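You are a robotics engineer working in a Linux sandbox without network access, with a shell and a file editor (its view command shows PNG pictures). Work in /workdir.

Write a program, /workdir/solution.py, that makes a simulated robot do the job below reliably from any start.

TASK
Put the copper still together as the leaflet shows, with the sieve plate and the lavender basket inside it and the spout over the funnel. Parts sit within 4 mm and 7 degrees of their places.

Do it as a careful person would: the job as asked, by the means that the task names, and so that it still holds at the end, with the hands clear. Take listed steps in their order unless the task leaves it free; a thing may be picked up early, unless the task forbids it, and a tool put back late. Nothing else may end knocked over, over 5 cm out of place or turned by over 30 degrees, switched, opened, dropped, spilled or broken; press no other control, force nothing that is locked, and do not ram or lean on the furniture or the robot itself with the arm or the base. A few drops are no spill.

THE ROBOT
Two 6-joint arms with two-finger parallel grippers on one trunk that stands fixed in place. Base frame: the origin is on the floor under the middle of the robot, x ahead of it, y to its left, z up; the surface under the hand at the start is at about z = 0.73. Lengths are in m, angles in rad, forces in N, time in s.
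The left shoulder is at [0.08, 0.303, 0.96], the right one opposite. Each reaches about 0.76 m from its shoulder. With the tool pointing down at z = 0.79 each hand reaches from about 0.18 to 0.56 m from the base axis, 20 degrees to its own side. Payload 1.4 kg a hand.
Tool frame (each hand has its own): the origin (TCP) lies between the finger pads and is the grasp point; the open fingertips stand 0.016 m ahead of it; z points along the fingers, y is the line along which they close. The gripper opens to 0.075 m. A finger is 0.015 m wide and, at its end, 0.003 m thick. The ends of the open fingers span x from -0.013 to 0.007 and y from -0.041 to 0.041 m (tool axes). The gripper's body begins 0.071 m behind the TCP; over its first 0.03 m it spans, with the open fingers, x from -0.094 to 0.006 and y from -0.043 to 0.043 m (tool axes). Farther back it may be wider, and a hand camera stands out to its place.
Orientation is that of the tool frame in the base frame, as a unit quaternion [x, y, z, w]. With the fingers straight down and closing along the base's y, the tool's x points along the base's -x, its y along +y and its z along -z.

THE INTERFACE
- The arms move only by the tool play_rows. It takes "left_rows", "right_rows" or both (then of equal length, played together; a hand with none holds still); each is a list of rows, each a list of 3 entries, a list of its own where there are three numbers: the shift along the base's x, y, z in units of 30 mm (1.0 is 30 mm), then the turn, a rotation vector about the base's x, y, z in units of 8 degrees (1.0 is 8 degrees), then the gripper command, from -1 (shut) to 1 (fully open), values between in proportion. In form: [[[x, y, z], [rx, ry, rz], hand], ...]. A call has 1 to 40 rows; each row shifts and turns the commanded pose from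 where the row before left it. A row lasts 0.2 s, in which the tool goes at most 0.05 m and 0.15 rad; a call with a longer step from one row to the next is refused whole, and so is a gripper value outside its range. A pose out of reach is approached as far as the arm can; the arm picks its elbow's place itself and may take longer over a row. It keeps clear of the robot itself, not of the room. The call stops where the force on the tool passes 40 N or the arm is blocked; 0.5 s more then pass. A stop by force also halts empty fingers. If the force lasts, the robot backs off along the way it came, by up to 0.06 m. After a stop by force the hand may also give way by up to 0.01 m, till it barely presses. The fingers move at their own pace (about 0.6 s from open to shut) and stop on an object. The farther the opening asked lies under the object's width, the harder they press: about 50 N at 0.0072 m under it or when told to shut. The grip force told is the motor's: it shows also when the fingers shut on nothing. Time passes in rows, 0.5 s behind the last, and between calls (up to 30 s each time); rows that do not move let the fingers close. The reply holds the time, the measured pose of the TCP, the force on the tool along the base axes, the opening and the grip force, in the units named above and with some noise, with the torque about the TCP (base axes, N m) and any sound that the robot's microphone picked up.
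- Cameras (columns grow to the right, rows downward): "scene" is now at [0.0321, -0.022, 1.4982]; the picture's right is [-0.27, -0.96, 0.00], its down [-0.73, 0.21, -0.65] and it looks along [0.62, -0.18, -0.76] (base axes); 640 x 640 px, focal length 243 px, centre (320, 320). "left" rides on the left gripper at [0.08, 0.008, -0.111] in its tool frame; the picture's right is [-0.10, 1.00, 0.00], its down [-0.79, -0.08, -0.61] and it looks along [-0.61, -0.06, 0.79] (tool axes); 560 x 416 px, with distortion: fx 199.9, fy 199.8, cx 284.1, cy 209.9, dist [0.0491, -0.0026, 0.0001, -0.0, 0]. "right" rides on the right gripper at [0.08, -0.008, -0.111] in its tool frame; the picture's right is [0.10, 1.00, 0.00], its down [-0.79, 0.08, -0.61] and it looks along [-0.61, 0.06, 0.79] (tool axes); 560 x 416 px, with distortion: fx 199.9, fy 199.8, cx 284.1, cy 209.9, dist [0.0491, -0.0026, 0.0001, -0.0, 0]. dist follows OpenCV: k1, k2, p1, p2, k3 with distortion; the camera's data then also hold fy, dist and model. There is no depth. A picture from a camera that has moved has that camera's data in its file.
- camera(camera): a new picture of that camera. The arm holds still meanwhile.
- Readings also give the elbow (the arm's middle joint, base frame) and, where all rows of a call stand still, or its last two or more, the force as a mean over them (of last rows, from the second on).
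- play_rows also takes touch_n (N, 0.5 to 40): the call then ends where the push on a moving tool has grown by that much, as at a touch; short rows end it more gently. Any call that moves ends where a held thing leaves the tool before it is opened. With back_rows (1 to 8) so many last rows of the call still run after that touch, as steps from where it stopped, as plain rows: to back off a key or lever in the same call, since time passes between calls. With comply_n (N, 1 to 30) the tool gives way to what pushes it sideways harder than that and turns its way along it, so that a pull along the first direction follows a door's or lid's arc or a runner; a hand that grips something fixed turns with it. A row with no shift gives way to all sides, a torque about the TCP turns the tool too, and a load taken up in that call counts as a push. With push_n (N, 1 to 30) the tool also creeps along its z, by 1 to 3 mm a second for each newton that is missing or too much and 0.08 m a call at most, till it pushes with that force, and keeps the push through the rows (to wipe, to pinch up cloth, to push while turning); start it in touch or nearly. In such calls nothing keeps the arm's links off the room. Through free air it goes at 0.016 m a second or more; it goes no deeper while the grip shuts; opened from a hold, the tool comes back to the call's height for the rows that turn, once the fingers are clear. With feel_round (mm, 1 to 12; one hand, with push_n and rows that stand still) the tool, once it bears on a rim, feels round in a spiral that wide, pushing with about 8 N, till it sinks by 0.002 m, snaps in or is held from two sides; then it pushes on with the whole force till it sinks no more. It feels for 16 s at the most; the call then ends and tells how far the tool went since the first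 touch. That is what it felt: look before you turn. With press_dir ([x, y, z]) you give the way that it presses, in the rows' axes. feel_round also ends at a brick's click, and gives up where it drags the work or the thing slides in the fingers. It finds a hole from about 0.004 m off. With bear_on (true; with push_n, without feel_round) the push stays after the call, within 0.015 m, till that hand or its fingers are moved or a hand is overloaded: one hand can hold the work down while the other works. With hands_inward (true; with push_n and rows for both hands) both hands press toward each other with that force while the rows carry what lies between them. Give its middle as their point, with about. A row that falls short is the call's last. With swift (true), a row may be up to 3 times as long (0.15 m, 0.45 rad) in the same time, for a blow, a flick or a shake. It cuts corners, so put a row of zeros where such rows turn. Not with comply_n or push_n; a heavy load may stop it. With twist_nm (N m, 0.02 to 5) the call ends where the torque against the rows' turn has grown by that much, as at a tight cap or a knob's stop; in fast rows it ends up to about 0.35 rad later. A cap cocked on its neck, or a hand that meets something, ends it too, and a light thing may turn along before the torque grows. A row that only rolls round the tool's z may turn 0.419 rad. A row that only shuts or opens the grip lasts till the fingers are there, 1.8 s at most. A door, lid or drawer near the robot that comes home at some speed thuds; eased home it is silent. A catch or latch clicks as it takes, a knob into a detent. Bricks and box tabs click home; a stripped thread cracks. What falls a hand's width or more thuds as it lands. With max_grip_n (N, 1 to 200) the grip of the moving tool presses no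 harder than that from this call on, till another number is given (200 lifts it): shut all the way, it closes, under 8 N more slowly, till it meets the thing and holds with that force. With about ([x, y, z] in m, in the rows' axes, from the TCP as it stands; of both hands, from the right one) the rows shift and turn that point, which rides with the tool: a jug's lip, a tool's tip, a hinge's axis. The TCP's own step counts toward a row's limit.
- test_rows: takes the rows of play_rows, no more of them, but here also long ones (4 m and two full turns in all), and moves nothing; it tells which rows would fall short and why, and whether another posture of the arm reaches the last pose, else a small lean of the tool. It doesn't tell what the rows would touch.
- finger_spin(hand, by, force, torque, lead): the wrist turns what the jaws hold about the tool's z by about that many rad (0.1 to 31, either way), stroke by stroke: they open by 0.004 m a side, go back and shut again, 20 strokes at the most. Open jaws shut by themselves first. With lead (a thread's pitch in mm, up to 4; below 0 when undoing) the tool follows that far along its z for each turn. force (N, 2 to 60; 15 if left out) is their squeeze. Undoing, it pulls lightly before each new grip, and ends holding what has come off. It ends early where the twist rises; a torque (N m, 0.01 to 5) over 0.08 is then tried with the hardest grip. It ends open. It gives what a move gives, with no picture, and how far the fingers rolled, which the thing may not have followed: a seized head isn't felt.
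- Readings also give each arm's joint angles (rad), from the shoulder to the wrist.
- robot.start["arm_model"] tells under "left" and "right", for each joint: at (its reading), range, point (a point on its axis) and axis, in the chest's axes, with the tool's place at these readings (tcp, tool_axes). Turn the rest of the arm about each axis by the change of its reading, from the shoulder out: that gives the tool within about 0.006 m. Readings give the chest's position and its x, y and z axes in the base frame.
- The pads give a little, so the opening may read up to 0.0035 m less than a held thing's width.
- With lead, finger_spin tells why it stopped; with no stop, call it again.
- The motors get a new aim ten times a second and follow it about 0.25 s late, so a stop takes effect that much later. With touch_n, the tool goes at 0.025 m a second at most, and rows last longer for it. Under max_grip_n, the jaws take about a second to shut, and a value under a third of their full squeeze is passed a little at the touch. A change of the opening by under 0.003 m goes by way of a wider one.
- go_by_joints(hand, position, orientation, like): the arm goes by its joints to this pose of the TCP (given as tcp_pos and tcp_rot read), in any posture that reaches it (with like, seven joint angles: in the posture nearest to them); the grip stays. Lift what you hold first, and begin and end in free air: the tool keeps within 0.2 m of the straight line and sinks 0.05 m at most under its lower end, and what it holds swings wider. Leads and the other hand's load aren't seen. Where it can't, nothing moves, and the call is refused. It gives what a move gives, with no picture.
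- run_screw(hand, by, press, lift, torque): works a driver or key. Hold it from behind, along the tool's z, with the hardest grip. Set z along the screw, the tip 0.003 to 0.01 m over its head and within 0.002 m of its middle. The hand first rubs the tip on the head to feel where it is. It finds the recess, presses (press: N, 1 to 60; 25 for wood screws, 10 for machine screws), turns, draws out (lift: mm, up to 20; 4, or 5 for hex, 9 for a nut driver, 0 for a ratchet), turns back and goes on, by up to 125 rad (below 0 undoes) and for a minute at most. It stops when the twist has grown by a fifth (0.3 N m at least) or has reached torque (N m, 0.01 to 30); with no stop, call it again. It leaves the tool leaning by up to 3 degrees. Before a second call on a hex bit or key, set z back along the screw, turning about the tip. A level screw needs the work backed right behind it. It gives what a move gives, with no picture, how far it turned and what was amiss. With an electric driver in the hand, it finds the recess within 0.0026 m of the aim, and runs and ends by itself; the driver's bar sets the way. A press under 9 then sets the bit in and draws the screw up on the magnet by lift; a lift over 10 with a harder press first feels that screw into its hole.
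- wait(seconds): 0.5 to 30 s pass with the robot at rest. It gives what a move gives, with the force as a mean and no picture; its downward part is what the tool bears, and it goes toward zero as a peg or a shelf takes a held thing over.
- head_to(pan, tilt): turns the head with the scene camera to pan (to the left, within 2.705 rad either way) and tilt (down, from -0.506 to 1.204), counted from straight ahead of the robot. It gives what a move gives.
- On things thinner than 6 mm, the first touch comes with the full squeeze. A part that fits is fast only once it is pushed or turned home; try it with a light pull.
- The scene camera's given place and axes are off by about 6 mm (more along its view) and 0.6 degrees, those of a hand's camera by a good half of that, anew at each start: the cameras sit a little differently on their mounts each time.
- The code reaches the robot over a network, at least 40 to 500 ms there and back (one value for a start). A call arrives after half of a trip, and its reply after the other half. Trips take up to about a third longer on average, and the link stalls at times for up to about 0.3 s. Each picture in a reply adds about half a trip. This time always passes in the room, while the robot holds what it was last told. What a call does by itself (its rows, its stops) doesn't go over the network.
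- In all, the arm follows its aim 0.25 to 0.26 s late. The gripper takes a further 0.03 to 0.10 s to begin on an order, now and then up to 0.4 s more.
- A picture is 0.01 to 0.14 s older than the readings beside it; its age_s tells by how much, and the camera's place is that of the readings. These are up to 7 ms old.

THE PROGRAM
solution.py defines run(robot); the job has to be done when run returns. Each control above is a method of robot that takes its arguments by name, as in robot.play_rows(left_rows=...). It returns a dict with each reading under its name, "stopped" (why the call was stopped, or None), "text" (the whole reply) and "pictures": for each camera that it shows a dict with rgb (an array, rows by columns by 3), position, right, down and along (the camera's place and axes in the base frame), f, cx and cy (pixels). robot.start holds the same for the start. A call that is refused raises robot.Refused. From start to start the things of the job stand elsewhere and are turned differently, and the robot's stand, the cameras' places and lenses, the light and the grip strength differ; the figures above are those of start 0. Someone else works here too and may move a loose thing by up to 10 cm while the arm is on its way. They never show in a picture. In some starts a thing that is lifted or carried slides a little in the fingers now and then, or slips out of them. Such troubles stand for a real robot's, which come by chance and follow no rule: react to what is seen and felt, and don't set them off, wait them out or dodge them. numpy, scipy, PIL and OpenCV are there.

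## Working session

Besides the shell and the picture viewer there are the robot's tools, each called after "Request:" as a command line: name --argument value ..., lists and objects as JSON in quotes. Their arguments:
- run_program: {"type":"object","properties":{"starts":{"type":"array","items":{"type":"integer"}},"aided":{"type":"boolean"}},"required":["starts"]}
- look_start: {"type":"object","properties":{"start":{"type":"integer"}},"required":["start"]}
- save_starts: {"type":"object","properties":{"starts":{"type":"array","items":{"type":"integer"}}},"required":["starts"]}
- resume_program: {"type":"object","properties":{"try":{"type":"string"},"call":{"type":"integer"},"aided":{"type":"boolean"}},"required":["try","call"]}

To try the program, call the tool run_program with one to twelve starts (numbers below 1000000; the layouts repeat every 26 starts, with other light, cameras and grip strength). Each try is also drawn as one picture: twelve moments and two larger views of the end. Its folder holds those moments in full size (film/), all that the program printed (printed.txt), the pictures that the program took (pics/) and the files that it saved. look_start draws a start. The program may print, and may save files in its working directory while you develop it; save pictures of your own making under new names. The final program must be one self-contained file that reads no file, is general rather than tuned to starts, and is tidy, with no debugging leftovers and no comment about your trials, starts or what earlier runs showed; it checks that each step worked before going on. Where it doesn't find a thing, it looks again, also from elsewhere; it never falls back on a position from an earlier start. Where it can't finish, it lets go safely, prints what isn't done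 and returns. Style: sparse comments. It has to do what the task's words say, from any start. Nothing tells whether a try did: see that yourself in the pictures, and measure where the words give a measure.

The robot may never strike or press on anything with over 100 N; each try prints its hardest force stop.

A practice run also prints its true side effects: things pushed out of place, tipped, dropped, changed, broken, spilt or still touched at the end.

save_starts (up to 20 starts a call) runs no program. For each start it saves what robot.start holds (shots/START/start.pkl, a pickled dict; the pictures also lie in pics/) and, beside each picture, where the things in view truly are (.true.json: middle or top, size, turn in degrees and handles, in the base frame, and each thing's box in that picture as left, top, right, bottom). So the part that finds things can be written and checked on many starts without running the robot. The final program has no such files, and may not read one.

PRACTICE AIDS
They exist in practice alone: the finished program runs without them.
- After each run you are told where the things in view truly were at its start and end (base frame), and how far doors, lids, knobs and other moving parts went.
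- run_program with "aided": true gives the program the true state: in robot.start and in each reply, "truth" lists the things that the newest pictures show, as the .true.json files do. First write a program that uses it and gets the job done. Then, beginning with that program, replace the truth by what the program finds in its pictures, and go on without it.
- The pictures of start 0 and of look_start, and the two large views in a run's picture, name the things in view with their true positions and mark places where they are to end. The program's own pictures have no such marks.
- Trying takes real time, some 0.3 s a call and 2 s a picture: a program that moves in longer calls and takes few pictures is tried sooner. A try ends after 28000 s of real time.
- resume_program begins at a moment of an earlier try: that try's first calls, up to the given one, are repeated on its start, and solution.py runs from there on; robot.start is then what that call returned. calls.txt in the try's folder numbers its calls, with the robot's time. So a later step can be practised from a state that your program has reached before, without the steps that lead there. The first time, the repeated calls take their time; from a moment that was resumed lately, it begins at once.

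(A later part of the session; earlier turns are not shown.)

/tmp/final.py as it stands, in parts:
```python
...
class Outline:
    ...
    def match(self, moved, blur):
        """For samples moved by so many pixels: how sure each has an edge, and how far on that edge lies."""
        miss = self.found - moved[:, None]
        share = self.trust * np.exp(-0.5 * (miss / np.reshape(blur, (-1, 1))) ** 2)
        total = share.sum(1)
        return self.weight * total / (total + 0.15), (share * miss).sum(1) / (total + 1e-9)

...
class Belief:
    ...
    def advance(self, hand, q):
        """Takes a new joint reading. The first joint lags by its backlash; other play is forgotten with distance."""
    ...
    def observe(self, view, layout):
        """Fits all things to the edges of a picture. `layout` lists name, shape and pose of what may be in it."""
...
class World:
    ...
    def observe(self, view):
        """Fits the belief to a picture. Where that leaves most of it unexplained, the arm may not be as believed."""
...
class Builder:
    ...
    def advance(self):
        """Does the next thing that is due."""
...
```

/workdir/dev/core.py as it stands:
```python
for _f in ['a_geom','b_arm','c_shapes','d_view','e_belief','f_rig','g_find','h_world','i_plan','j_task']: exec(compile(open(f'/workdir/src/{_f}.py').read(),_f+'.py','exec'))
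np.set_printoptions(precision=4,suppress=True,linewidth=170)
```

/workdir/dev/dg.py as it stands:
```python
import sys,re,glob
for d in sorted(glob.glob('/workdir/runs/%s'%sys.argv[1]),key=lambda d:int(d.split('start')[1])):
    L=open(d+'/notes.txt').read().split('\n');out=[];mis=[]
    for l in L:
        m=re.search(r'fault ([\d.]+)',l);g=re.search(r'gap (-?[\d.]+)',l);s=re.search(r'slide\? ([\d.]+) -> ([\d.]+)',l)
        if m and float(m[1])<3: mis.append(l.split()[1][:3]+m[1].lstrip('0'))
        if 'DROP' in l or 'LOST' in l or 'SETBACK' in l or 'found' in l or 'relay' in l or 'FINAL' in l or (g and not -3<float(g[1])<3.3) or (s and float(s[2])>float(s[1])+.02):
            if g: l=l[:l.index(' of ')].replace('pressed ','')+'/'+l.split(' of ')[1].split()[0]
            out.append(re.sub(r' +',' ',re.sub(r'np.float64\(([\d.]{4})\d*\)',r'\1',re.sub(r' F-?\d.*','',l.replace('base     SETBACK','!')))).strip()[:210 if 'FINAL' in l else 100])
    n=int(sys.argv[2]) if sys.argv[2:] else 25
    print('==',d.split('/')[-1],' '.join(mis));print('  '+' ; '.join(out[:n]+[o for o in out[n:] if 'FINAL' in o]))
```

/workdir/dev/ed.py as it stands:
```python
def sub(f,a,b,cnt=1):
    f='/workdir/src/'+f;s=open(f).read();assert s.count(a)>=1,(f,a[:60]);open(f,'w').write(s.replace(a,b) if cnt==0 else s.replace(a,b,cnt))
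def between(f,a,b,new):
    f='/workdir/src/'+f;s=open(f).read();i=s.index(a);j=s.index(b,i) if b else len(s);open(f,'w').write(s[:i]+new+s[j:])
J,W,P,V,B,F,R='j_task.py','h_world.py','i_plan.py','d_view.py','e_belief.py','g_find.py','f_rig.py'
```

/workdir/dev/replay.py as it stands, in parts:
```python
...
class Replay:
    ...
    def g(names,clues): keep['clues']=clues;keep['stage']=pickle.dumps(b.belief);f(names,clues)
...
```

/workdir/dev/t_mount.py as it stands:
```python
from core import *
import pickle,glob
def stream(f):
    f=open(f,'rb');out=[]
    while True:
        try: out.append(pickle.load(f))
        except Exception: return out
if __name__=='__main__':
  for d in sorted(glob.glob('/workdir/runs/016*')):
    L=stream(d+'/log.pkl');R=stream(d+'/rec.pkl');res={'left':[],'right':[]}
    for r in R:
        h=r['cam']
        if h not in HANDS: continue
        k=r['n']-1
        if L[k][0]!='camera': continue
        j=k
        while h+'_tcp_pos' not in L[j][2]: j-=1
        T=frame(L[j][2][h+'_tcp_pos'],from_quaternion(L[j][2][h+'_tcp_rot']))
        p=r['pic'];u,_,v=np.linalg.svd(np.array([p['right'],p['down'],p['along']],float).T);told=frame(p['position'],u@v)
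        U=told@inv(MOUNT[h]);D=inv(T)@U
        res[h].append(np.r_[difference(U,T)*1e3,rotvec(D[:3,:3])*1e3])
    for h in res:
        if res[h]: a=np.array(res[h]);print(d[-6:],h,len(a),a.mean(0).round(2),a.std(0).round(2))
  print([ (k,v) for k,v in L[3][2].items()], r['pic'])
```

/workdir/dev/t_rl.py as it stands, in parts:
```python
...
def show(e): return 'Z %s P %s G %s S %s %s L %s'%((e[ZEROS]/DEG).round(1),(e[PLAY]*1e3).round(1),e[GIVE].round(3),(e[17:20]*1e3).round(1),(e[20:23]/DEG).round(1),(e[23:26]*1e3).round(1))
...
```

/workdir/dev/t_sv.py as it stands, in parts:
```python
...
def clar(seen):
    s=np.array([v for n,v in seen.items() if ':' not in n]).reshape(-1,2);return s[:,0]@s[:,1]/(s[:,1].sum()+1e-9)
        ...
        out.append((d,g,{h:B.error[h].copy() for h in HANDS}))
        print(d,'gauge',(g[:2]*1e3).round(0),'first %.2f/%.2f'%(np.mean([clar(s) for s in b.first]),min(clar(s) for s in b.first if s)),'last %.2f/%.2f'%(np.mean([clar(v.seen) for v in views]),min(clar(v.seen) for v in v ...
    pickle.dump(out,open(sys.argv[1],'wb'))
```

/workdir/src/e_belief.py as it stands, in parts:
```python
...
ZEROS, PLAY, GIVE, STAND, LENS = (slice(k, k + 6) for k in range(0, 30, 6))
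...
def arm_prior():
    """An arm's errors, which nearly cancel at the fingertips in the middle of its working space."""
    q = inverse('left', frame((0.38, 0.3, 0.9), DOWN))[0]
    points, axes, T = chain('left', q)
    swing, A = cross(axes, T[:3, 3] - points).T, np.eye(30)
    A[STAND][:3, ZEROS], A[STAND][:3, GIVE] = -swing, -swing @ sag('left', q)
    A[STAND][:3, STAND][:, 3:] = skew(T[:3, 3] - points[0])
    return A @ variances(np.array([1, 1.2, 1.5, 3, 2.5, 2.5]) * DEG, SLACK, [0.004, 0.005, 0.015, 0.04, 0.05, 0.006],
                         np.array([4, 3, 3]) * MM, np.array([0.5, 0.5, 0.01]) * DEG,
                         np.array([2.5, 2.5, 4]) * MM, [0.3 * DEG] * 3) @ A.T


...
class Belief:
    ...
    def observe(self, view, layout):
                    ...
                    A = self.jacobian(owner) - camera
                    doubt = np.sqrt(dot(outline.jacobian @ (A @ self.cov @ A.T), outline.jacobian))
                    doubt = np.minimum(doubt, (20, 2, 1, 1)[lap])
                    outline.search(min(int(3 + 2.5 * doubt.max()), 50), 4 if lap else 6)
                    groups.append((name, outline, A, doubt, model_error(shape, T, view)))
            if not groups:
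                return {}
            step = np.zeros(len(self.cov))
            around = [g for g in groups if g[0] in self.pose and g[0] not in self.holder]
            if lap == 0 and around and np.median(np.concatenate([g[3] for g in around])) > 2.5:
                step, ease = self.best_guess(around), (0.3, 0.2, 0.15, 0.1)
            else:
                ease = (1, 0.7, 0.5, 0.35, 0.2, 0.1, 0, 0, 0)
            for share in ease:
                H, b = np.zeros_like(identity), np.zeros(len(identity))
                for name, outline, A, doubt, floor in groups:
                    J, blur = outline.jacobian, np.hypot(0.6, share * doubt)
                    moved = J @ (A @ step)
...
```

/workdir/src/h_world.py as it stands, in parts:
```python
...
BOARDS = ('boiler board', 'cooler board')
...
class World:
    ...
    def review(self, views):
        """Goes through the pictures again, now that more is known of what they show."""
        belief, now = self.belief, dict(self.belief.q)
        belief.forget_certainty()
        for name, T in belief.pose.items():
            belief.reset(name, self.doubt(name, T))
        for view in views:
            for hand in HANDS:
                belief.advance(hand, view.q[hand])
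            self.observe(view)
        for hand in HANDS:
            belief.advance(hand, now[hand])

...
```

```bash
cd /workdir; python dev/dg.py '027*' 14; head -30 runs/027_start33/notes.txt | cut -c1-200
```

```text
== 027_start28 fla.23 pil.26 bur.34 fun.33 sto.34 buc.26 boi.55 coi.45 sie.32 col.33 bas.35 hel.77 hel.74 swa.31 the.37 fun.35 the.43
  512 swan slide? 0.41 -> 0.70 [-4.1 -7.8 5.8 -5.1 4. 1.6] ; 999 FINAL fl1.2 pi0.4 bu1.5 fu0.3 st1.5 bu1.2 bo2.5 co2.0 si2.5 co2.7 ba3.5 he2.5 sw2.5 th2.7
== 027_start29 fla.30 pil.70 bur.15 fun.45 sto.25 buc.32 boi.64 coi.64 sie.48 col.54 bas.75 bas.82 bas.35 hel.79 hel.64 swa.29 the.51 fun.39 the.49
  31 flask plan right c18.9 lean 19 20 relay t90 ; 138 pillar gap 10.6/12.1 ; 168 coil LOST ; 174 coil found {'coil': [0.45, 0.57, 0.5]} ; 174 burner plan left c21.4 lean 30 20 relay t0 ; 181 burner LOST ; 187 burner found {'burner': [0.55, 0.51, 0.47]} ; 187 burner plan left c27.7 lean 26 20 relay t90 ; 218 burner plan left c22.2 lean 21 20 relay t90 ; 252 burner LOST ; 258 burner found {'burner': [0.64, 0.64, 0.5]} ; 999 FINAL fl0.7 pi1.1 bu0.5 fu1.5 st0.8 bu1.0 bo1.6 co2.8 si1.6 co0.8 ba0.9 he1.6 sw1.0y2 th1.9
== 027_start33 
  418 flask slide? 0.37 -> 0.40 [ 0.4 0.7 -0.2 0.2 -1.2 0.2] ; 453 flask slide? 0.35 -> 0.65 [-0.2 2.1 -0.1 1.9 -0.8 0.4] ; 485 flask slide? 0.23 -> 0.29 [ 13. 7.1 -14.4 6.6 -12.9 0.1] ; 487 flask slide? 0.24 -> 0.28 [ 15.4 3. -15. 2.6 -15.1 -0. ] ; 489 flask slide? 0.22 -> 0.26 [ 16.6 3.3 -15.5 2.8 -17.6 -0.1] ; 999 FINAL fl186.8z-10 pi240.4y-5 bu315.2z-4 fu136.3z-46 st390.6t13z-10 bu357.7t6y-156z-69 bo282.8z-50 co430.3z-84 si223.3z-112 co434.1z-120 ba339.8z-132 he234.7z-156 sw339.5y-5z-148 th323.6z-233
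== 027_start34 fla.11 pil.62 bur.20 fun.25 sto.26 buc.38 boi.30 coi.56 sie.69 col.53 bas.68 hel.93 hel.89 hel.50 swa.37 the1.30 the1.02 the.49 fun.22 the.53
  203 bucket plan right c9.5 lean 30 30 relay t0 ; 385 column plan left c13.5 lean 60 60 relay t0 ; 569 swan plan right c40.9 lean 36 39 relay t4 ; 603 swan plan right c25.3 lean 57 56 relay t4 ; 999 FINAL fl1.0 pi0.5 bu0.8 fu1.0 st2.2 bu1.4 bo3.0 co2.1 si3.6 co2.2 ba3.6 he2.2 sw2.6 th3.1
== 027_start36 fla.34 pil.13 bur.32 fun.37 sto.43 buc.27 boi.30 buc.22 coi.36 sie.32 col.12 bas.26 hel.37 swa.33 the.34 fun.52 the.34
  283 boiler gap 6.5/6.1 ; 326 ! the seat of the coil has moved ; 537 swan slide? 0.41 -> 0.71 [-4. -6.2 5.1 -4.3 3.8 1.2] ; 999 FINAL fl1.4 pi0.0 bu1.0 fu2.2 st1.0 bu1.1 bo1.0 co2.1 si1.0 co1.4 ba2.2 he1.4 sw2.1 th1.7
== 027_start41 fla.17 pil.20 bur.22 fun.36 sto.33 buc.21 boi.19 coi.35 sie.19 col.13 bas.32 hel.40 swa.16 the.29 fun.27 the.31
  31 flask plan right c14.8 lean 2 0 relay t90 ; 62 flask plan right c15.9 lean 11 10 relay t90 ; 122 flask gap 4.7/6.1 ; 198 ! the burner slipped out of the fingers ; 205 burner found {'burner': [0.6, 0.59, 0.56]} ; 221 ! the burner slipped out of the fingers ; 230 burner found {'burner': [0.53, 0.53, 0.53]} ; 321 ! the right arm was stopped: stopped in row 7 (right hand): the held thing left the tool; the co ; 322 ! the bucket slipped out of the fingers ; 331 bucket found {'bucket': [0.57, 0.51, 0.56]} ; 337 bucket LOST ; 343 bucket found {'bucket': [0.49, 0.64, 0.53]} ; 404 boiler gap 5.5/6.0 ; 641 swan slide? 0.32 -> 0.71 [-6.4 -9.8 8.1 -6.2 5.3 1.6] ; 999 FINAL fl1.4 pi0.2 bu1.0 fu1.4 st1.4 bu1.0 bo1.0 co2.7 si0.1 co1.0 ba2.2 he1.0 sw2.2 th1.4
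== 027_start43 fla.20 pil.12 bur.19 fun.30 sto.15 buc.15 boi.40 coi.47 sie.23 col.23 bas.26 hel.58 swa.31 the.42 fun.41 the.42
  36 ! the flask is not where it was ; 42 flask LOST ; 48 flask found {'flask': [0.7, 0.7, 0.56]} ; 389 sieve LOST ; 397 sieve found {} ; 417 sieve found {} ; 417 ! not found: sieve ; 425 sieve found {} ; 446 sieve found {} ; 446 ! not found: sieve ; 454 sieve found {} ; 475 sieve found {'sieve': [0.45, 0.41, 0.38]} ; 517 basket plan left c21.3 lean 6 30 relay t90 ; 550 basket plan right c23.4 lean 53 40 relay t0 ; 999 FINAL fl0.3 pi0.4 bu1.8 fu0.7 st1.5 bu1.2 bo1.5 co2.3 si1.5 co1.5 ba0.5 he1.8 sw0.8 th1.1
== 027_start45 fla.33 pil.18 bur.15 fun.35 sto.25 buc.25 boi.22 coi.39 sie.34 col.45 bas.25 hel.66 swa1.20 swa1.80 swa.30 the.41 fun.47 the.41
  31 flask plan right c16.1 lean 30 30 relay t90 ; 112 pillar slide? 0.56 -> 0.60 [ 2.9 0.1 -4.1 -0. -2.1 -0.1] ; 136 pillar slide? 0.43 -> 0.52 [ 1.6 0. -1.5 -0. -2.3 0.1] ; 143 burner plan left c21.7 lean 9 10 relay t90 ; 273 ! the left arm was stopped: stopped in row 5 (left hand): the held thing left the tool; the comm ; 274 ! the stove slipped out of the fingers ; 283 stove found {'stove': [0.62, 0.62, 0.56]} ; 297 ! the left arm was stopped: stopped in row 9 (left hand): the held thing left the tool; the comm ; 298 ! the stove slipped out of the fingers ; 307 stove found {'stove': [0.68, 0.69, 0.56]} ; 521 ! the right arm was stopped: stopped in row 9 (right hand): the held thing left the tool; the co ; 522 ! the column slipped out of the fingers ; 531 column found {'column': [0.56, 0.56, 0.5]} ; 531 column plan right c43.4T lean 36 32 relay t89 ; 999 FINAL fl2.1 pi0.8 bu1.2 fu1.4 st0.6 bu1.8 bo1.6 co2.0 si1.9 co1.6 ba1.6 he1.0 sw1.8 th2.0
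 31 flask    plan right c3.4 lean 20 20 True
 33 flask    inspect   F0 -1 0 w52 | flas 0.73/64 base 0.63/195 | abs t0 b-t 1.1 2.6 -0.1 t0.0
 33 flask    fault 53.45
 35 flask    hover     e-2.7 0.1 57.8 r0.6 F-1 0 -0 w52 | flas 0.74/81 base 0.61/200 | abs t0 b-t 1.1 2.6 -0.1 t0.0 LOW helmet 0.32/30
 40 flask    at grasp  e-1.6 0.2 7.0 r0.1 F-0 -1 2 w52 | flas 0.78/97 base 0.59/146 | abs t0 b-t 1.1 2.7 -0.1 t0.0
 43 flask    shut 32.9 of 34.0 e0.1 0.5 0.2 r0.2
 45 flask    slide? 0.22 -> 0.22 [ 0.3  0.2  0.5  0.2 -1.2  0. ] F-0 -0 -1 w33
 45 flask    lifted    F-0 -0 -1 w33 | flas 0.22/79 base 0.58/157 | abs t1 b-t 1.8 -1.3 0.3 t0.8
 47 flask    slide? 0.33 -> 0.28 [-1.8 -0.9  0.2 -2.4  4.2  0. ] F-1 -1 0 w33
 47 flask    over      e-0.1 -1.4 49.8 r0.5 F-1 -1 0 w33 | flas 0.33/79 base 0.63/260 | abs t2 b-t 2.1 -0.8 0.1 t1.2
 49 flask    slide? 0.34 -> 0.30 [ 0.   0.1  0.3 -0.2  0.3  0. ] F-1 -0 0 w33
 49 flask    near      e-0.1 -0.2 50.3 r0.3 F-1 -0 0 w33 | flas 0.34/80 base 0.63/257 | abs t2 b-t 2.1 -0.5 0.5 t1.1
 54 flask    aligned   e-0.4 0.2 33.3 r0.6 F-1 0 -0 w33
 62 flask    pressed gap -0.2 of 30.0 28.5/-0.4 24.8/-0.4 17.8/0.4 9.0/0.1 5.4/0.6 3.6/-0.5 -0.1/0.8 -0.2/5.3 F-1 -1 6 w33
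 66 flask    left      F-0 -0 -0 w55 | flas 0.74/80 base 0.67/269 | abs t0 b-t 1.8 3.6 -1.4 t2.2
 68 flask    inspect   F0 -1 0 w55 | flas 0.63/47 base 0.70/286 | abs t0 b-t 1.5 3.1 -0.3 t0.9
 68 flask    fault 68.34
 68 flask    plan right c3.4 lean 20 20 True
 70 flask    inspect   F0 0 0 w52 | flas 0.73/65 base 0.69/216 | abs t0 b-t 1.0 2.9 -0.1 t0.2 LOW boiler 0.30/36
 70 flask    fault 68.46
 72 flask    hover     e-2.9 -2.2 60.8 r0.2 F-0 0 0 w52 | flas 0.73/79 base 0.67/249 | abs t0 b-t 0.9 2.9 -0.1 t0.2
 77 flask    at grasp  e-1.3 -1.0 5.9 r0.2 F-0 -1 0 w52 | flas 0.79/97 base 0.65/207 | abs t0 b-t 0.9 3.0 -0.1 t0.2
 80 flask    shut 33.0 of 34.0 e-0.1 0.7 -1.0 r0.2
 82 flask    slide? 0.27 -> 0.25 [-0.8 -0.3 -0.3 -1.1  2.2  0. ] F-1 0 -1 w33
 82 flask    lifted    F-1 0 -1 w33 | flas 0.27/80 base 0.68/222 | abs t1 b-t 1.4 -0.9 0.5 t0.9
 84 flask    slide? 0.25 -> 0.24 [ 1.8  0.4 -0.4  0.4 -3.5 -0. ] F0 0 -1 w33
 84 flask    over      e-1.0 2.8 51.4 r1.2 F0 0 -1 w33 | flas 0.25/79 base 0.66/176 | abs t2 b-t 0.7 -0.7 1.7 t1.9
 86 flask    slide? 0.30 -> 0.27 [-0.4  0.3 -0.6  0.1  1.4  0. ] F0 -0 -0 w33
 86 flask    near      e1.2 1.4 51.3 r1.2 F0 -0 -0 w33 | flas 0.30/79 base 0.68/176 | abs t1 b-t 0.9 -0.1 0.5 t1.5
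 90 flask    aligned   e0.1 -0.8 34.1 r0.5 F-0 -0 -0 w33
```

```bash
cd /workdir/dev; export OMP_NUM_THREADS=1 OPENBLAS_NUM_THREADS=1; python z.py 027_start33 flask 45 40 45 47 66 82 84; python - <<'E'
import cv2,numpy as np,glob
a=cv2.imread('/workdir/pics/a.png');b=cv2.imread(glob.glob('/workdir/runs/027_start33/v045*')[0]);b=cv2.resize(b,(a.shape[1],int(b.shape[0]*a.shape[1]/b.shape[1])))
cv2.imwrite('/workdir/pics/a.png',np.vstack([a,b]))
E
```

```text
(no output)
```

View /workdir/pics/a.png

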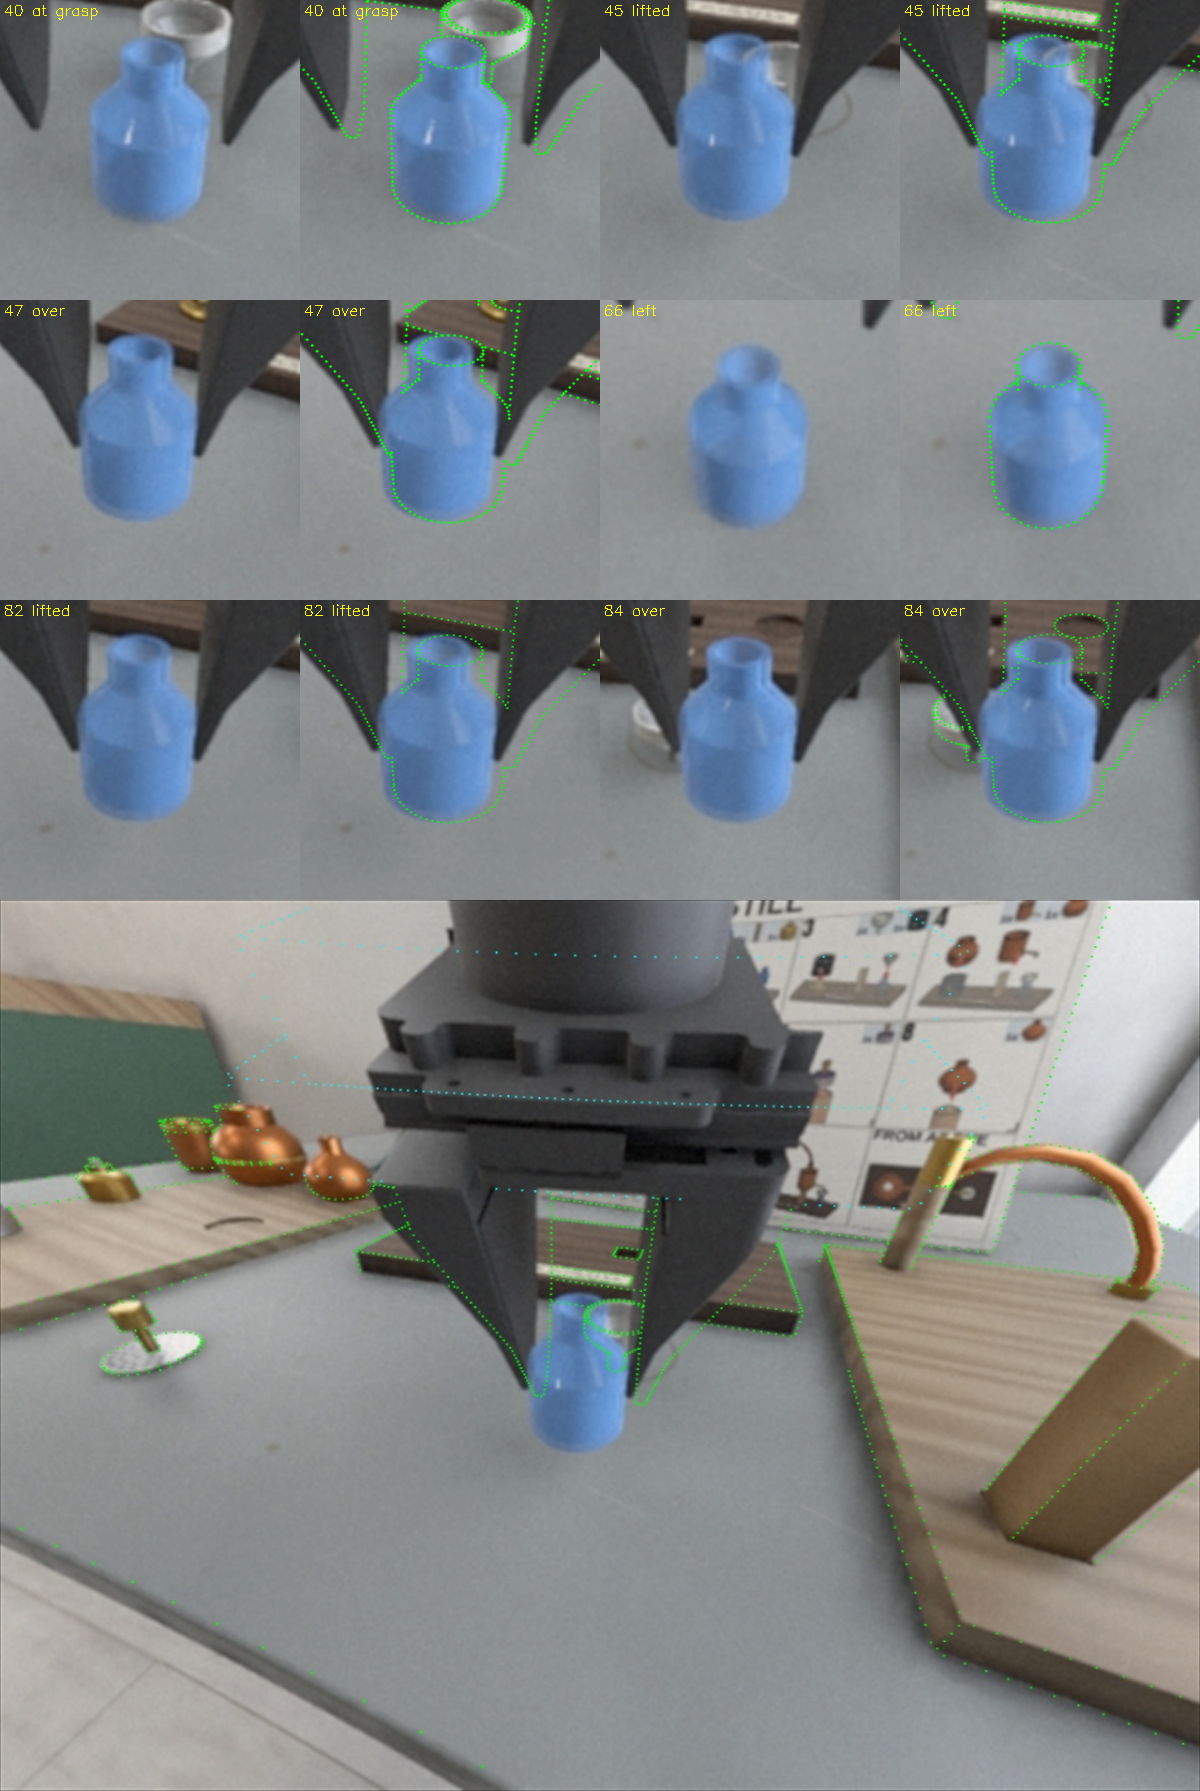

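```bash
cd /workdir/dev; export OMP_NUM_THREADS=1 OPENBLAS_NUM_THREADS=1; python - <<'E'
from ed import *
sub(B,"""            around = [g for g in groups if g[0] in self.pose and g[0] not in self.holder]
            if lap == 0 and around and np""","""            around = [g for g in groups if g[0] in self.pose and g[0] not in self.holder] or groups
            if lap == 0 and np""")
sub(B,"np.array([2.5, 2.5, 4]) * MM, [0.3 * DEG] * 3)","np.array([3, 3, 5]) * MM, [0.3 * DEG] * 3)")
sub(W,'''        """Goes through the pictures again, now that more is known of what they show."""''','''        """Goes through the pictures again, now that more is known of what they show. The fingers come first."""''')
sub(W,'''        for view in views:
            for hand in HANDS:
                belief.advance(hand, view.q[hand])
            self.observe(view)
''','''        for view in [view for view in views if view.name in HANDS][::2]:
            belief.observe(view, self.robot_layout)
        for view in views:
            for hand in HANDS:
                belief.advance(hand, view.q[hand])
            self.observe(view)
''')
s=open('t_sv.py').read()
s=s.replace("(B.error['scene']*([1e3]*3+[57]*3)).round(1),","*['%s %.2f %s'%(h[0],np.mean([v.seen[h+':%d'%k][0] for v in views if v.name==h for k in (1,-1)]),(B.error[h][LENS]*([1e3]*3+[57]*3)).round(1)) for h in HANDS],")
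s=s.replace("'first %.2f/%.2f'%(np.mean([clar(s) for s in b.first]),min(clar(s) for s in b.first if s)),'last","'last").replace("for n in ('table','leaflet','base')+BOARDS)","for n in ('table','leaflet'))")
open('t_sv.py','w').write(s)
E
echo -n " 027_start33 027_start36 027_start28 027_start41" >> runsA; echo -n " 027_start43 027_start45 027_start29 027_start34" >> runsB
(timeout 570 python t_sv.py /tmp/svA.pkl $(cat runsA) > /tmp/o1.txt 2>&1 & timeout 570 python t_sv.py /tmp/svB.pkl $(cat runsB) > /tmp/o2.txt 2>&1; wait); cat /tmp/o1.txt /tmp/o2.txt | tr -s ' '
```

```text
019_start0 gauge [2. 2.] last 0.67/0.60 tab 0.66 lea 0.73 l 0.75 [ 0.7 0.5 -4.5 0.3 0.3 0.5] r 0.72 [ 2.3 2.4 0.6 -0.1 0.1 -0.5]
019_start1 gauge [-0. 0.] last 0.66/0.58 tab 0.66 lea 0.67 l 0.76 [-2.3 -0. 12.6 0.4 0.1 0.4] r 0.71 [ 0.6 0.5 8.8 -0. -0.3 -0. ]
019_start12 gauge [-1. 1.] last 0.67/0.62 tab 0.61 lea 0.68 l 0.74 [ 0.1 -0.1 -0.8 0.3 0. -0.1] r 0.69 [ 0.7 -0.1 -1.8 -0.4 -0.1 -0. ]
019_start13 gauge [-1. 0.] last 0.66/0.56 tab 0.67 lea 0.68 l 0.69 [-1.6 -2.8 -0.6 0.7 -0.3 0. ] r 0.63 [-2.6 -0.7 -2.8 0.1 -0.1 -0.1]
019_start14 gauge [ 1. -2.] last 0.66/0.57 tab 0.68 lea 0.66 l 0.74 [ 3.2 0.7 2.9 0.2 -0.3 0.5] r 0.67 [ 5.4 2.9 3.5 -0.3 -0.1 -0.3]
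019_start3 gauge [-2. 1.] last 0.68/0.60 tab 0.66 lea 0.68 l 0.73 [ 2. -3. -1.7 0.5 0.2 0.2] r 0.72 [ 2.1 0.4 2.2 0.1 0.1 -0.3]
relock 0.46 -> 0.45
relock 0.45 -> 0.47
019_start8 gauge [-1. -1.] last 0.66/0.58 tab 0.62 lea 0.65 l 0.75 [-1.8 -2.6 -6.3 0.3 0. 0. ] r 0.66 [2.7 3. 3.5 0.5 0. 0.4]
019_start9 gauge [2. 1.] last 0.66/0.56 tab 0.68 lea 0.67 l 0.75 [-0.1 1. -3.9 0.2 0.1 0.4] r 0.66 [ 2.3 -2. -0.7 0. -0.1 0.2]
022_start11 gauge [ 2. -1.] last 0.67/0.57 tab 0.68 lea 0.67 l 0.71 [ 2.1 0.8 0.8 0.3 -0.2 0.5] r 0.70 [-2. -2.8 -3.2 -0.2 -0.1 -0. ]
relock 0.47 -> 0.50
022_start15 gauge [ 5. -1.] last 0.67/0.60 tab 0.57 lea 0.69 l 0.72 [ 1. 1. -7.4 0.2 -0. 0.1] r 0.68 [-0.2 1.4 4.7 0.3 -0.3 -0.1]
022_start17 gauge [-2. -1.] last 0.69/0.62 tab 0.68 lea 0.67 l 0.72 [ 0. -0.5 4.1 0.4 0. 0.4] r 0.67 [ 2.1 -0.1 3.5 -0.1 -0.3 -0.2]
024_start10 gauge [0. 2.] last 0.65/0.56 tab 0.68 lea 0.70 l 0.74 [0.4 2.9 4.2 0.3 0.2 0.5] r 0.67 [ 4.1 -2.2 1.2 -0.1 -0.3 -0.1]
024_start16 gauge [-0. -2.] last 0.67/0.58 tab 0.68 lea 0.71 l 0.72 [-1. -1.6 -1.2 0.3 -0.1 0.3] r 0.71 [ 0.5 -0. -2. 0.1 -0.1 -0.2]
027_start33 gauge [-0. 1.] last 0.66/0.53 tab 0.70 lea 0.69 l 0.72 [-1.3 -0.7 3.6 0.8 0.2 0.2] r 0.66 [-2.5 -0.6 -2.7 -0.1 -0.6 -0.1]
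027_start36 gauge [-1. 1.] last 0.63/0.49 tab 0.67 lea 0.73 l 0.72 [ 3.2 -2. 1.1 0.5 0.2 0.4] r 0.66 [-3.3 2.4 2.8 0.2 -0.3 -0.2]
027_start28 gauge [1. 2.] last 0.68/0.57 tab 0.72 lea 0.75 l 0.72 [-1.4 2.1 1. 0.8 0.1 0.3] r 0.69 [ 2.1 -1.8 -0.5 -0.1 -0. 0.1]
027_start41 gauge [1. 0.] last 0.66/0.49 tab 0.64 lea 0.65 l 0.73 [ 2.1 -1.6 -6.9 0.4 -0.2 0.4] r 0.69 [ 1.3 3.4 2.1 0.2 -0. -0.2]
024_start18 gauge [-1. -1.] last 0.64/0.54 tab 0.68 lea 0.76 l 0.74 [-2.3 -0.7 -3. 0.3 -0.1 0. ] r 0.66 [-0.1 0.5 -4.2 0.2 -0.1 -0. ]
024_start19 gauge [-1. 1.] last 0.69/0.59 tab 0.72 lea 0.74 l 0.74 [ 1.4 1.3 -5. 0.6 0.3 0.2] r 0.64 [ 1.6 1.7 9.2 -0.1 -0.1 -0.3]
024_start20 gauge [-0. 1.] last 0.69/0.62 tab 0.66 lea 0.73 l 0.77 [-0. 1.1 2.8 0.3 0.2 0.2] r 0.69 [ 1.4 -4. 4. 0.5 -0.2 0. ]
024_start21 gauge [-0. -1.] last 0.68/0.60 tab 0.61 lea 0.73 l 0.75 [-2.7 1. 0.8 0.3 -0.1 0.4] r 0.70 [ 1.9 0.8 6. -0.2 -0.1 -0.4]
024_start22 gauge [-0. -2.] last 0.66/0.58 tab 0.69 lea 0.66 l 0.73 [-0. 0.3 -0.3 0.6 -0. 0.4] r 0.66 [ 2. -3.4 4.6 -0.5 0.1 0.1]
024_start23 gauge [-2. 1.] last 0.66/0.53 tab 0.59 lea 0.70 l 0.71 [-2. 0.5 -4.9 0.1 -0. 0.4] r 0.64 [ 2.3 -1.5 -0.5 0.1 -0.3 0.2]
025_start2 gauge [0. 0.] last 0.66/0.57 tab 0.69 lea 0.75 l 0.68 [-1. -0.8 -4.9 0.6 0.3 0.6] r 0.65 [ 3.9 1.3 -3.1 0.2 -0.1 -0.1]
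025_start24 gauge [ 1. -0.] last 0.64/0.54 tab 0.46 lea 0.73 l 0.66 [-0.9 -0.1 4.8 0.1 0. 0.4] r 0.70 [-0.8 -0.2 1.3 -0.1 0.3 -0.2]
025_start25 gauge [0. 1.] last 0.64/0.57 tab 0.62 lea 0.64 l 0.70 [-0.9 1.5 -4. 0.3 -0.1 0.4] r 0.59 [-2. 0.9 -5.8 0.3 0. -0.1]
025_start4 gauge [1. 0.] last 0.65/0.55 tab 0.68 lea 0.66 l 0.72 [-1.7 -1.1 -4.5 0.4 0.1 0.3] r 0.64 [ 0.3 0.2 1.8 0.1 -0.1 0.4]
025_start5 gauge [-1. 1.] last 0.68/0.63 tab 0.69 lea 0.73 l 0.74 [-2. -1.8 5.1 0.2 0.2 0.2] r 0.67 [ 1.7 1.2 4.7 0.5 -0.3 -0.5]
025_start6 gauge [2. 0.] last 0.67/0.59 tab 0.52 lea 0.72 l 0.73 [ 3.9 0.8 2.4 -0.2 0.1 0.2] r 0.68 [ 2.6 -2.2 0.4 0.1 -0.1 -0.3]
026_start7 gauge [-2. 1.] last 0.68/0.59 tab 0.72 lea 0.76 l 0.76 [-0.3 -1.6 0.7 0.5 0.2 0. ] r 0.71 [ 1.2 -2. 3. 0.3 -0.2 0.2]
027_start43 gauge [ 1. -1.] last 0.68/0.59 tab 0.59 lea 0.66 l 0.71 [-2. -1.3 -3.6 0.2 -0.1 0.7] r 0.74 [ 5.8 2. -2.8 0.4 -0.2 -0.1]
027_start45 gauge [1. 2.] last 0.69/0.59 tab 0.61 lea 0.68 l 0.73 [-0.2 -0.5 -4.6 0.7 -0.1 0.8] r 0.75 [ 1.7 -0.3 3.2 0.2 0.1 0.1]
027_start29 gauge [-1. -0.] last 0.67/0.57 tab 0.65 lea 0.67 l 0.71 [ 0.5 -2.6 5.9 0.4 -0. 0.5] r 0.62 [ 1.7 1.3 -1.4 0.3 0.2 0.3]
027_start34 gauge [0. 2.] last 0.66/0.60 tab 0.61 lea 0.68 l 0.74 [ 0.7 4.6 2.7 0.1 -0. 0.6] r 0.69 [ 0.7 1.5 0.7 0.3 -0.4 0. ]
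```

```bash
cd /workdir/dev; export OMP_NUM_THREADS=1 OPENBLAS_NUM_THREADS=1; grep -E "sieve" ../runs/027_start43/notes.txt | head -32 | cut -c1-170;  grep -E "^(1[4-9][0-9]|2[0-6][0-9]) " ../runs/027_start29/notes.txt | grep -v "aligned\|pressed\|near\|hover" | cut -c1-190
```

```text
350 sieve    plan left c7.4 lean 20 20 True
353 sieve    inspect   F-0 0 -0 w30 | siev 0.66/72 boil 0.68/92 | abs t0 b-t 1.2 -0.6 1.1 t0.1
353 sieve    fault 70.32
355 sieve    hover     e-1.0 -0.1 35.2 r0.2 F-1 1 -0 w30 | siev 0.65/92 boil 0.48/21 | abs t0 b-t 1.3 -0.5 1.0 t0.1
360 sieve    at grasp  e-0.3 -0.5 5.9 r0.3 F0 -0 1 w30 | siev 0.67/101 | abs t0 b-t 1.3 -0.4 1.0 t0.1
362 sieve    shut 10.5 of 12.0 e-1.1 -0.1 1.1 r0.1
364 sieve    lifted    F0 0 -1 w10 | siev 0.63/85 | abs t1 b-t 1.4 -0.4 0.5 t0.5
366 sieve    over      e4.2 0.7 44.9 r1.2 F-1 0 -1 w10 | siev 0.65/84 boil 0.61/194 | true 3 2 77 t0 b-t 0.2 -0.7 -0.1 t1.2
368 sieve    near      e-0.3 -0.3 37.8 r0.2 F0 1 -1 w10 | siev 0.64/84 boil 0.57/192 | true -2 1 70 t1 b-t 0.9 -0.9 -0.2 t0.2
373 sieve    near      e-1.8 1.0 20.3 r0.5 F0 -0 1 w10 | siev 0.60/84 boil 0.59/215 | true -3 2 52 t1 b-t 0.5 -0.7 0.3 t0.5
373 sieve    aligned   e-1.8 1.0 20.3 r0.5 F0 -0 1 w10
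380 sieve    pressed gap 0.9 of 16.7 20.2/-0.5 18.0/0.2 14.6/0.1 10.6/-0.0 7.8/0.0 4.2/-0.2 0.9/1.3 F-0 -0 2 w10
381 sieve    slide? 0.46 -> 0.32 [ 1.5 -2.  -0.5 -3.5 -2.7 -0. ] F-0 -0 2 w10
381 sieve    down      e0.8 -0.6 1.0 r0.2 F-0 -0 2 w10 | siev 0.46/30 boil 0.57/242 | true 0 0 33 t1 b-t 0.1 -0.5 -0.0 t0.2
385 sieve    left      F-1 -0 -1 w21 | siev 0.51/38 boil 0.63/212 | true 0 0 32 t0 b-t 0.2 -0.9 0.2 t0.5
387 sieve    inspect   F0 2 -0 w21 | siev 0.28/38 boil 0.66/217 | true 0 0 32 t0 b-t -0.4 -0.0 1.2 t1.0
389 sieve    inspect   F1 0 1 w21 | siev 0.50/21 boil 0.66/201 | true 0 0 32 t0 b-t -0.4 0.0 1.2 t1.0
389 sieve    LOST     
391 sieve    search    F-1 0 0 w21 | boil 0.66/229
393 sieve    search    F0 0 0 w21 | boil 0.60/198
395 sieve    search    F0 1 -0 w21 | boil 0.60/152
397 sieve    search    F1 -0 0 w21 | boil 0.60/155
397 sieve    found {} 
417 sieve    found {} 
417 base     SETBACK not found: sieve
419 sieve    search    F-1 -0 0 w30 | boil 0.60/210
421 sieve    search    F0 -2 0 w30 | boil 0.71/227
423 sieve    search    F-1 0 0 w30 | boil 0.60/130
425 sieve    search    F0 0 0 w30 | boil 0.66/156
425 sieve    found {} 
446 sieve    found {} 
446 base     SETBACK not found: sieve
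156 pillar   down      e-0.3 0.5 -0.4 r0.8 F-2 -0 3 w17 | pill 0.56/67 base 0.75/158 | true 36 -3 32 t1 b-t -1.0 0.2 -0.4 t0.8
160 pillar   left      F-0 0 1 w39 | pill 0.79/71 base 0.76/169 | true 35 -2 32 t0 b-t -1.2 -0.2 -0.4 t1.1
162 pillar   inspect   F2 0 -1 w39 | pill 0.72/88 base 0.74/341 | true 35 -2 32 t0 b-t -0.8 0.1 0.2 t0.3
162 pillar   fault 0.70
164 coil     inspect   F0 -0 1 w39 | coil 0.16/76 buck 0.62/40 | abs t22 b-t 9.9 -13.3 -13.4 t12.1
166 coil     inspect   F0 0 0 w39 | coil 0.26/91 buck 0.67/141 | abs t22 b-t 10.3 -12.1 -15.2 t10.8
168 coil     inspect   F-1 0 -0 w39 | coil 0.06/93 | abs t22 b-t 10.5 -12.2 -15.4 t10.7
168 coil     LOST     
170 coil     search    F0 -1 0 w39 | buck 0.59/12
172 coil     search    F0 -1 -0 w39 | buck 0.64/54
174 coil     search    F1 0 0 w39 | buck 0.65/174
174 coil     found {'coil': [0.45, 0.57, 0.5]}
174 burner   plan left c21.4 lean 30 20 relay t0
177 burner   inspect   F-2 1 -0 w49 | burn 0.44/68 | abs t90 b-t -8.1 -4.9 5.9 t20.8
179 burner   inspect   F-0 1 -0 w49 | burn 0.36/63 base 0.45/166 | abs t90 b-t -6.0 -4.4 3.3 t21.4
181 burner   inspect   F1 0 0 w49 | burn 0.38/62 | abs t90 b-t -6.4 -3.9 4.2 t20.3
181 burner   LOST     
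183 burner   search    F0 1 -0 w49 | 
185 burner   search    F-1 -0 1 w49 | base 0.46/164
187 burner   search    F-1 -0 -0 w49 | 
187 burner   found {'burner': [0.55, 0.51, 0.47]}
187 burner   plan left c27.7 lean 26 20 relay t90
189 burner   inspect   F-1 0 -0 w49 | burn 0.70/42 base 0.73/17 | abs t90 b-t -0.6 -1.2 -1.3 t91.4
191 burner   inspect   F1 0 0 w49 | burn 0.64/42 base 0.42/156 | abs t90 b-t -1.8 -1.0 0.2 t88.9
191 burner   fault 114.20
198 burner   at grasp  e1.3 -0.3 5.8 r2.0 F1 1 0 w49 | burn 0.75/51 | abs t90 b-t -1.7 -1.1 0.3 t89.6
200 burner   shut 28.7 of 30.0 e-1.8 -2.4 -1.5 r1.5
202 burner   lifted    F-1 0 -1 w29 | burn 0.75/38 | abs t91 b-t -1.3 -0.7 -0.4 t91.7
204 burner   over      e3.6 -1.7 35.9 r0.2 F0 -0 -0 w29 | burn 0.80/38 base 0.73/63 | abs t89 b-t -1.3 -0.7 -0.2 t89.8 LOW boiler 0.32/37
216 burner   left      F-0 0 -1 w46 | burn 0.80/52 base 0.71/64 | abs t90 b-t -1.1 -0.4 -0.4 t91.1
218 burner   inspect   F0 0 0 w46 | burn 0.55/62 base 0.64/123 | abs t90 b-t -1.4 -0.7 -0.1 t90.6
218 burner   fault 57.69
218 burner   plan left c22.2 lean 21 20 relay t90
220 burner   inspect   F-1 -0 -1 w48 | burn 0.54/51 base 0.72/87 | abs t90 b-t -1.5 -1.1 -1.0 t92.9
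222 burner   inspect   F-1 0 0 w48 | burn 0.80/34 base 0.72/114 | abs t90 b-t -1.6 -0.9 -0.0 t92.2
222 burner   fault 57.62
228 burner   at grasp  e0.1 0.2 7.9 r0.2 F-1 -1 1 w48 | burn 0.66/73 base 0.81/45 | abs t90 b-t -1.4 -0.6 -0.2 t92.1
231 burner   shut 28.9 of 30.0 e0.6 -0.9 -1.0 r0.4
233 burner   lifted    F-0 0 -1 w29 | burn 0.58/57 base 0.80/71 | abs t90 b-t -0.7 -0.7 -0.3 t92.3
235 burner   over      e2.8 1.4 83.0 r1.6 F1 1 -1 w29 | burn 0.69/59 base 0.74/222 | abs t88 b-t -1.5 -1.3 -1.0 t88.9
237 burner   slide? 0.57 -> 0.53 [-0.1 -0.6 -1.7  0.6  0.1 -0. ] F-1 1 -1 w29
248 burner   left      F0 -0 0 w51 | burn 0.24/59 base 0.75/121 | abs t90 b-t -12.3 0.6 -2.5 t89.0
250 burner   inspect   F0 -1 0 w51 | burn 0.16/60 base 0.75/178 | abs t90 b-t -12.1 0.4 -3.2 t91.1
252 burner   inspect   F1 -0 0 w51 | burn 0.05/29 base 0.69/226 | abs t90 b-t -12.1 0.3 -4.0 t91.2
252 burner   LOST     
254 burner   search    F0 -0 0 w51 | base 0.69/240
256 burner   search    F-0 -0 -0 w51 | base 0.71/282
258 burner   search    F-0 -0 -0 w51 | base 0.74/170
258 burner   found {'burner': [0.64, 0.64, 0.5]}
258 burner   plan right c19.0 lean 52 40 True
261 burner   inspect   F0 -1 0 w48 | burn 0.58/63 base 0.71/205 | abs t90 b-t -0.8 -1.3 -1.2 t90.2
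263 burner   inspect   F0 -1 0 w48 | burn 0.65/48 base 0.64/139 | abs t90 b-t -0.8 -1.5 -0.8 t90.0
263 burner   fault 37.69
269 burner   at grasp  e-1.8 -2.1 7.0 r1.0 F-1 1 2 w48 | burn 0.72/99 base 0.47/67 | abs t90 b-t -1.0 -1.5 -0.7 t88.9
```

```bash
cd /workdir/dev; export OMP_NUM_THREADS=1 OPENBLAS_NUM_THREADS=1; python z.py 027_start43 sieve 30 381 385 387 389; cat > t_ins.py <<'E'
"""supports of confirmations where the belief was right"""
import re,glob,collections,numpy as np
S=collections.defaultdict(list)
for f in glob.glob('/workdir/runs/02[3-9]_*/notes.txt'):
    for l in open(f):
        m=re.match(r'\s*\d+ (\w+)\s+(left|inspect)\s.*?\| \w+ ([\d.]+)/(\d+).*\| (true|abs) .*b-t (\S+) (\S+) (\S+) t',l)
        if m and m[5]=='true' and l.split('|')[1].split()[0]==m[1][:4] and np.linalg.norm([float(x) for x in m.groups()[5:]])<2.5: S[m[1]].append((float(m[3]),int(m[4])))
for n,s in S.items():
    s=np.array(s);print('%-12s n%d'%(n,len(s)),np.percentile(s[:,0],[0,2,10,50]).round(2),np.percentile(s[:,1],[0,10,50]).round())
E
python t_ins.py
```

```text
flask        n74 [0.52 0.63 0.67 0.75] [43. 46. 56.]
pillar       n60 [0.3  0.36 0.66 0.74] [28. 57. 70.]
burner       n51 [0.46 0.49 0.52 0.61] [50. 60. 66.]
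funnel       n122 [0.58 0.63 0.7  0.76] [39. 74. 91.]
stove        n52 [0.57 0.57 0.59 0.65] [130. 132. 164.]
bucket       n65 [0.55 0.56 0.59 0.64] [ 33. 205. 237.]
boiler       n49 [0.54 0.56 0.6  0.67] [178. 188. 234.]
coil         n50 [0.47 0.48 0.51 0.6 ] [55. 66. 86.]
sieve        n60 [0.27 0.29 0.39 0.51] [21. 24. 37.]
column       n50 [0.47 0.49 0.57 0.64] [133. 141. 180.]
basket       n54 [0.35 0.36 0.44 0.55] [19. 21. 55.]
helmet       n53 [0.55 0.56 0.58 0.69] [ 86.  95. 111.]
swan         n34 [0.34 0.39 0.49 0.67] [ 97. 123. 145.]
thermometer  n85 [0.44 0.5  0.56 0.63] [63. 65. 70.]
base         n49 [0.11 0.12 0.19 0.72] [202. 226. 244.]
```

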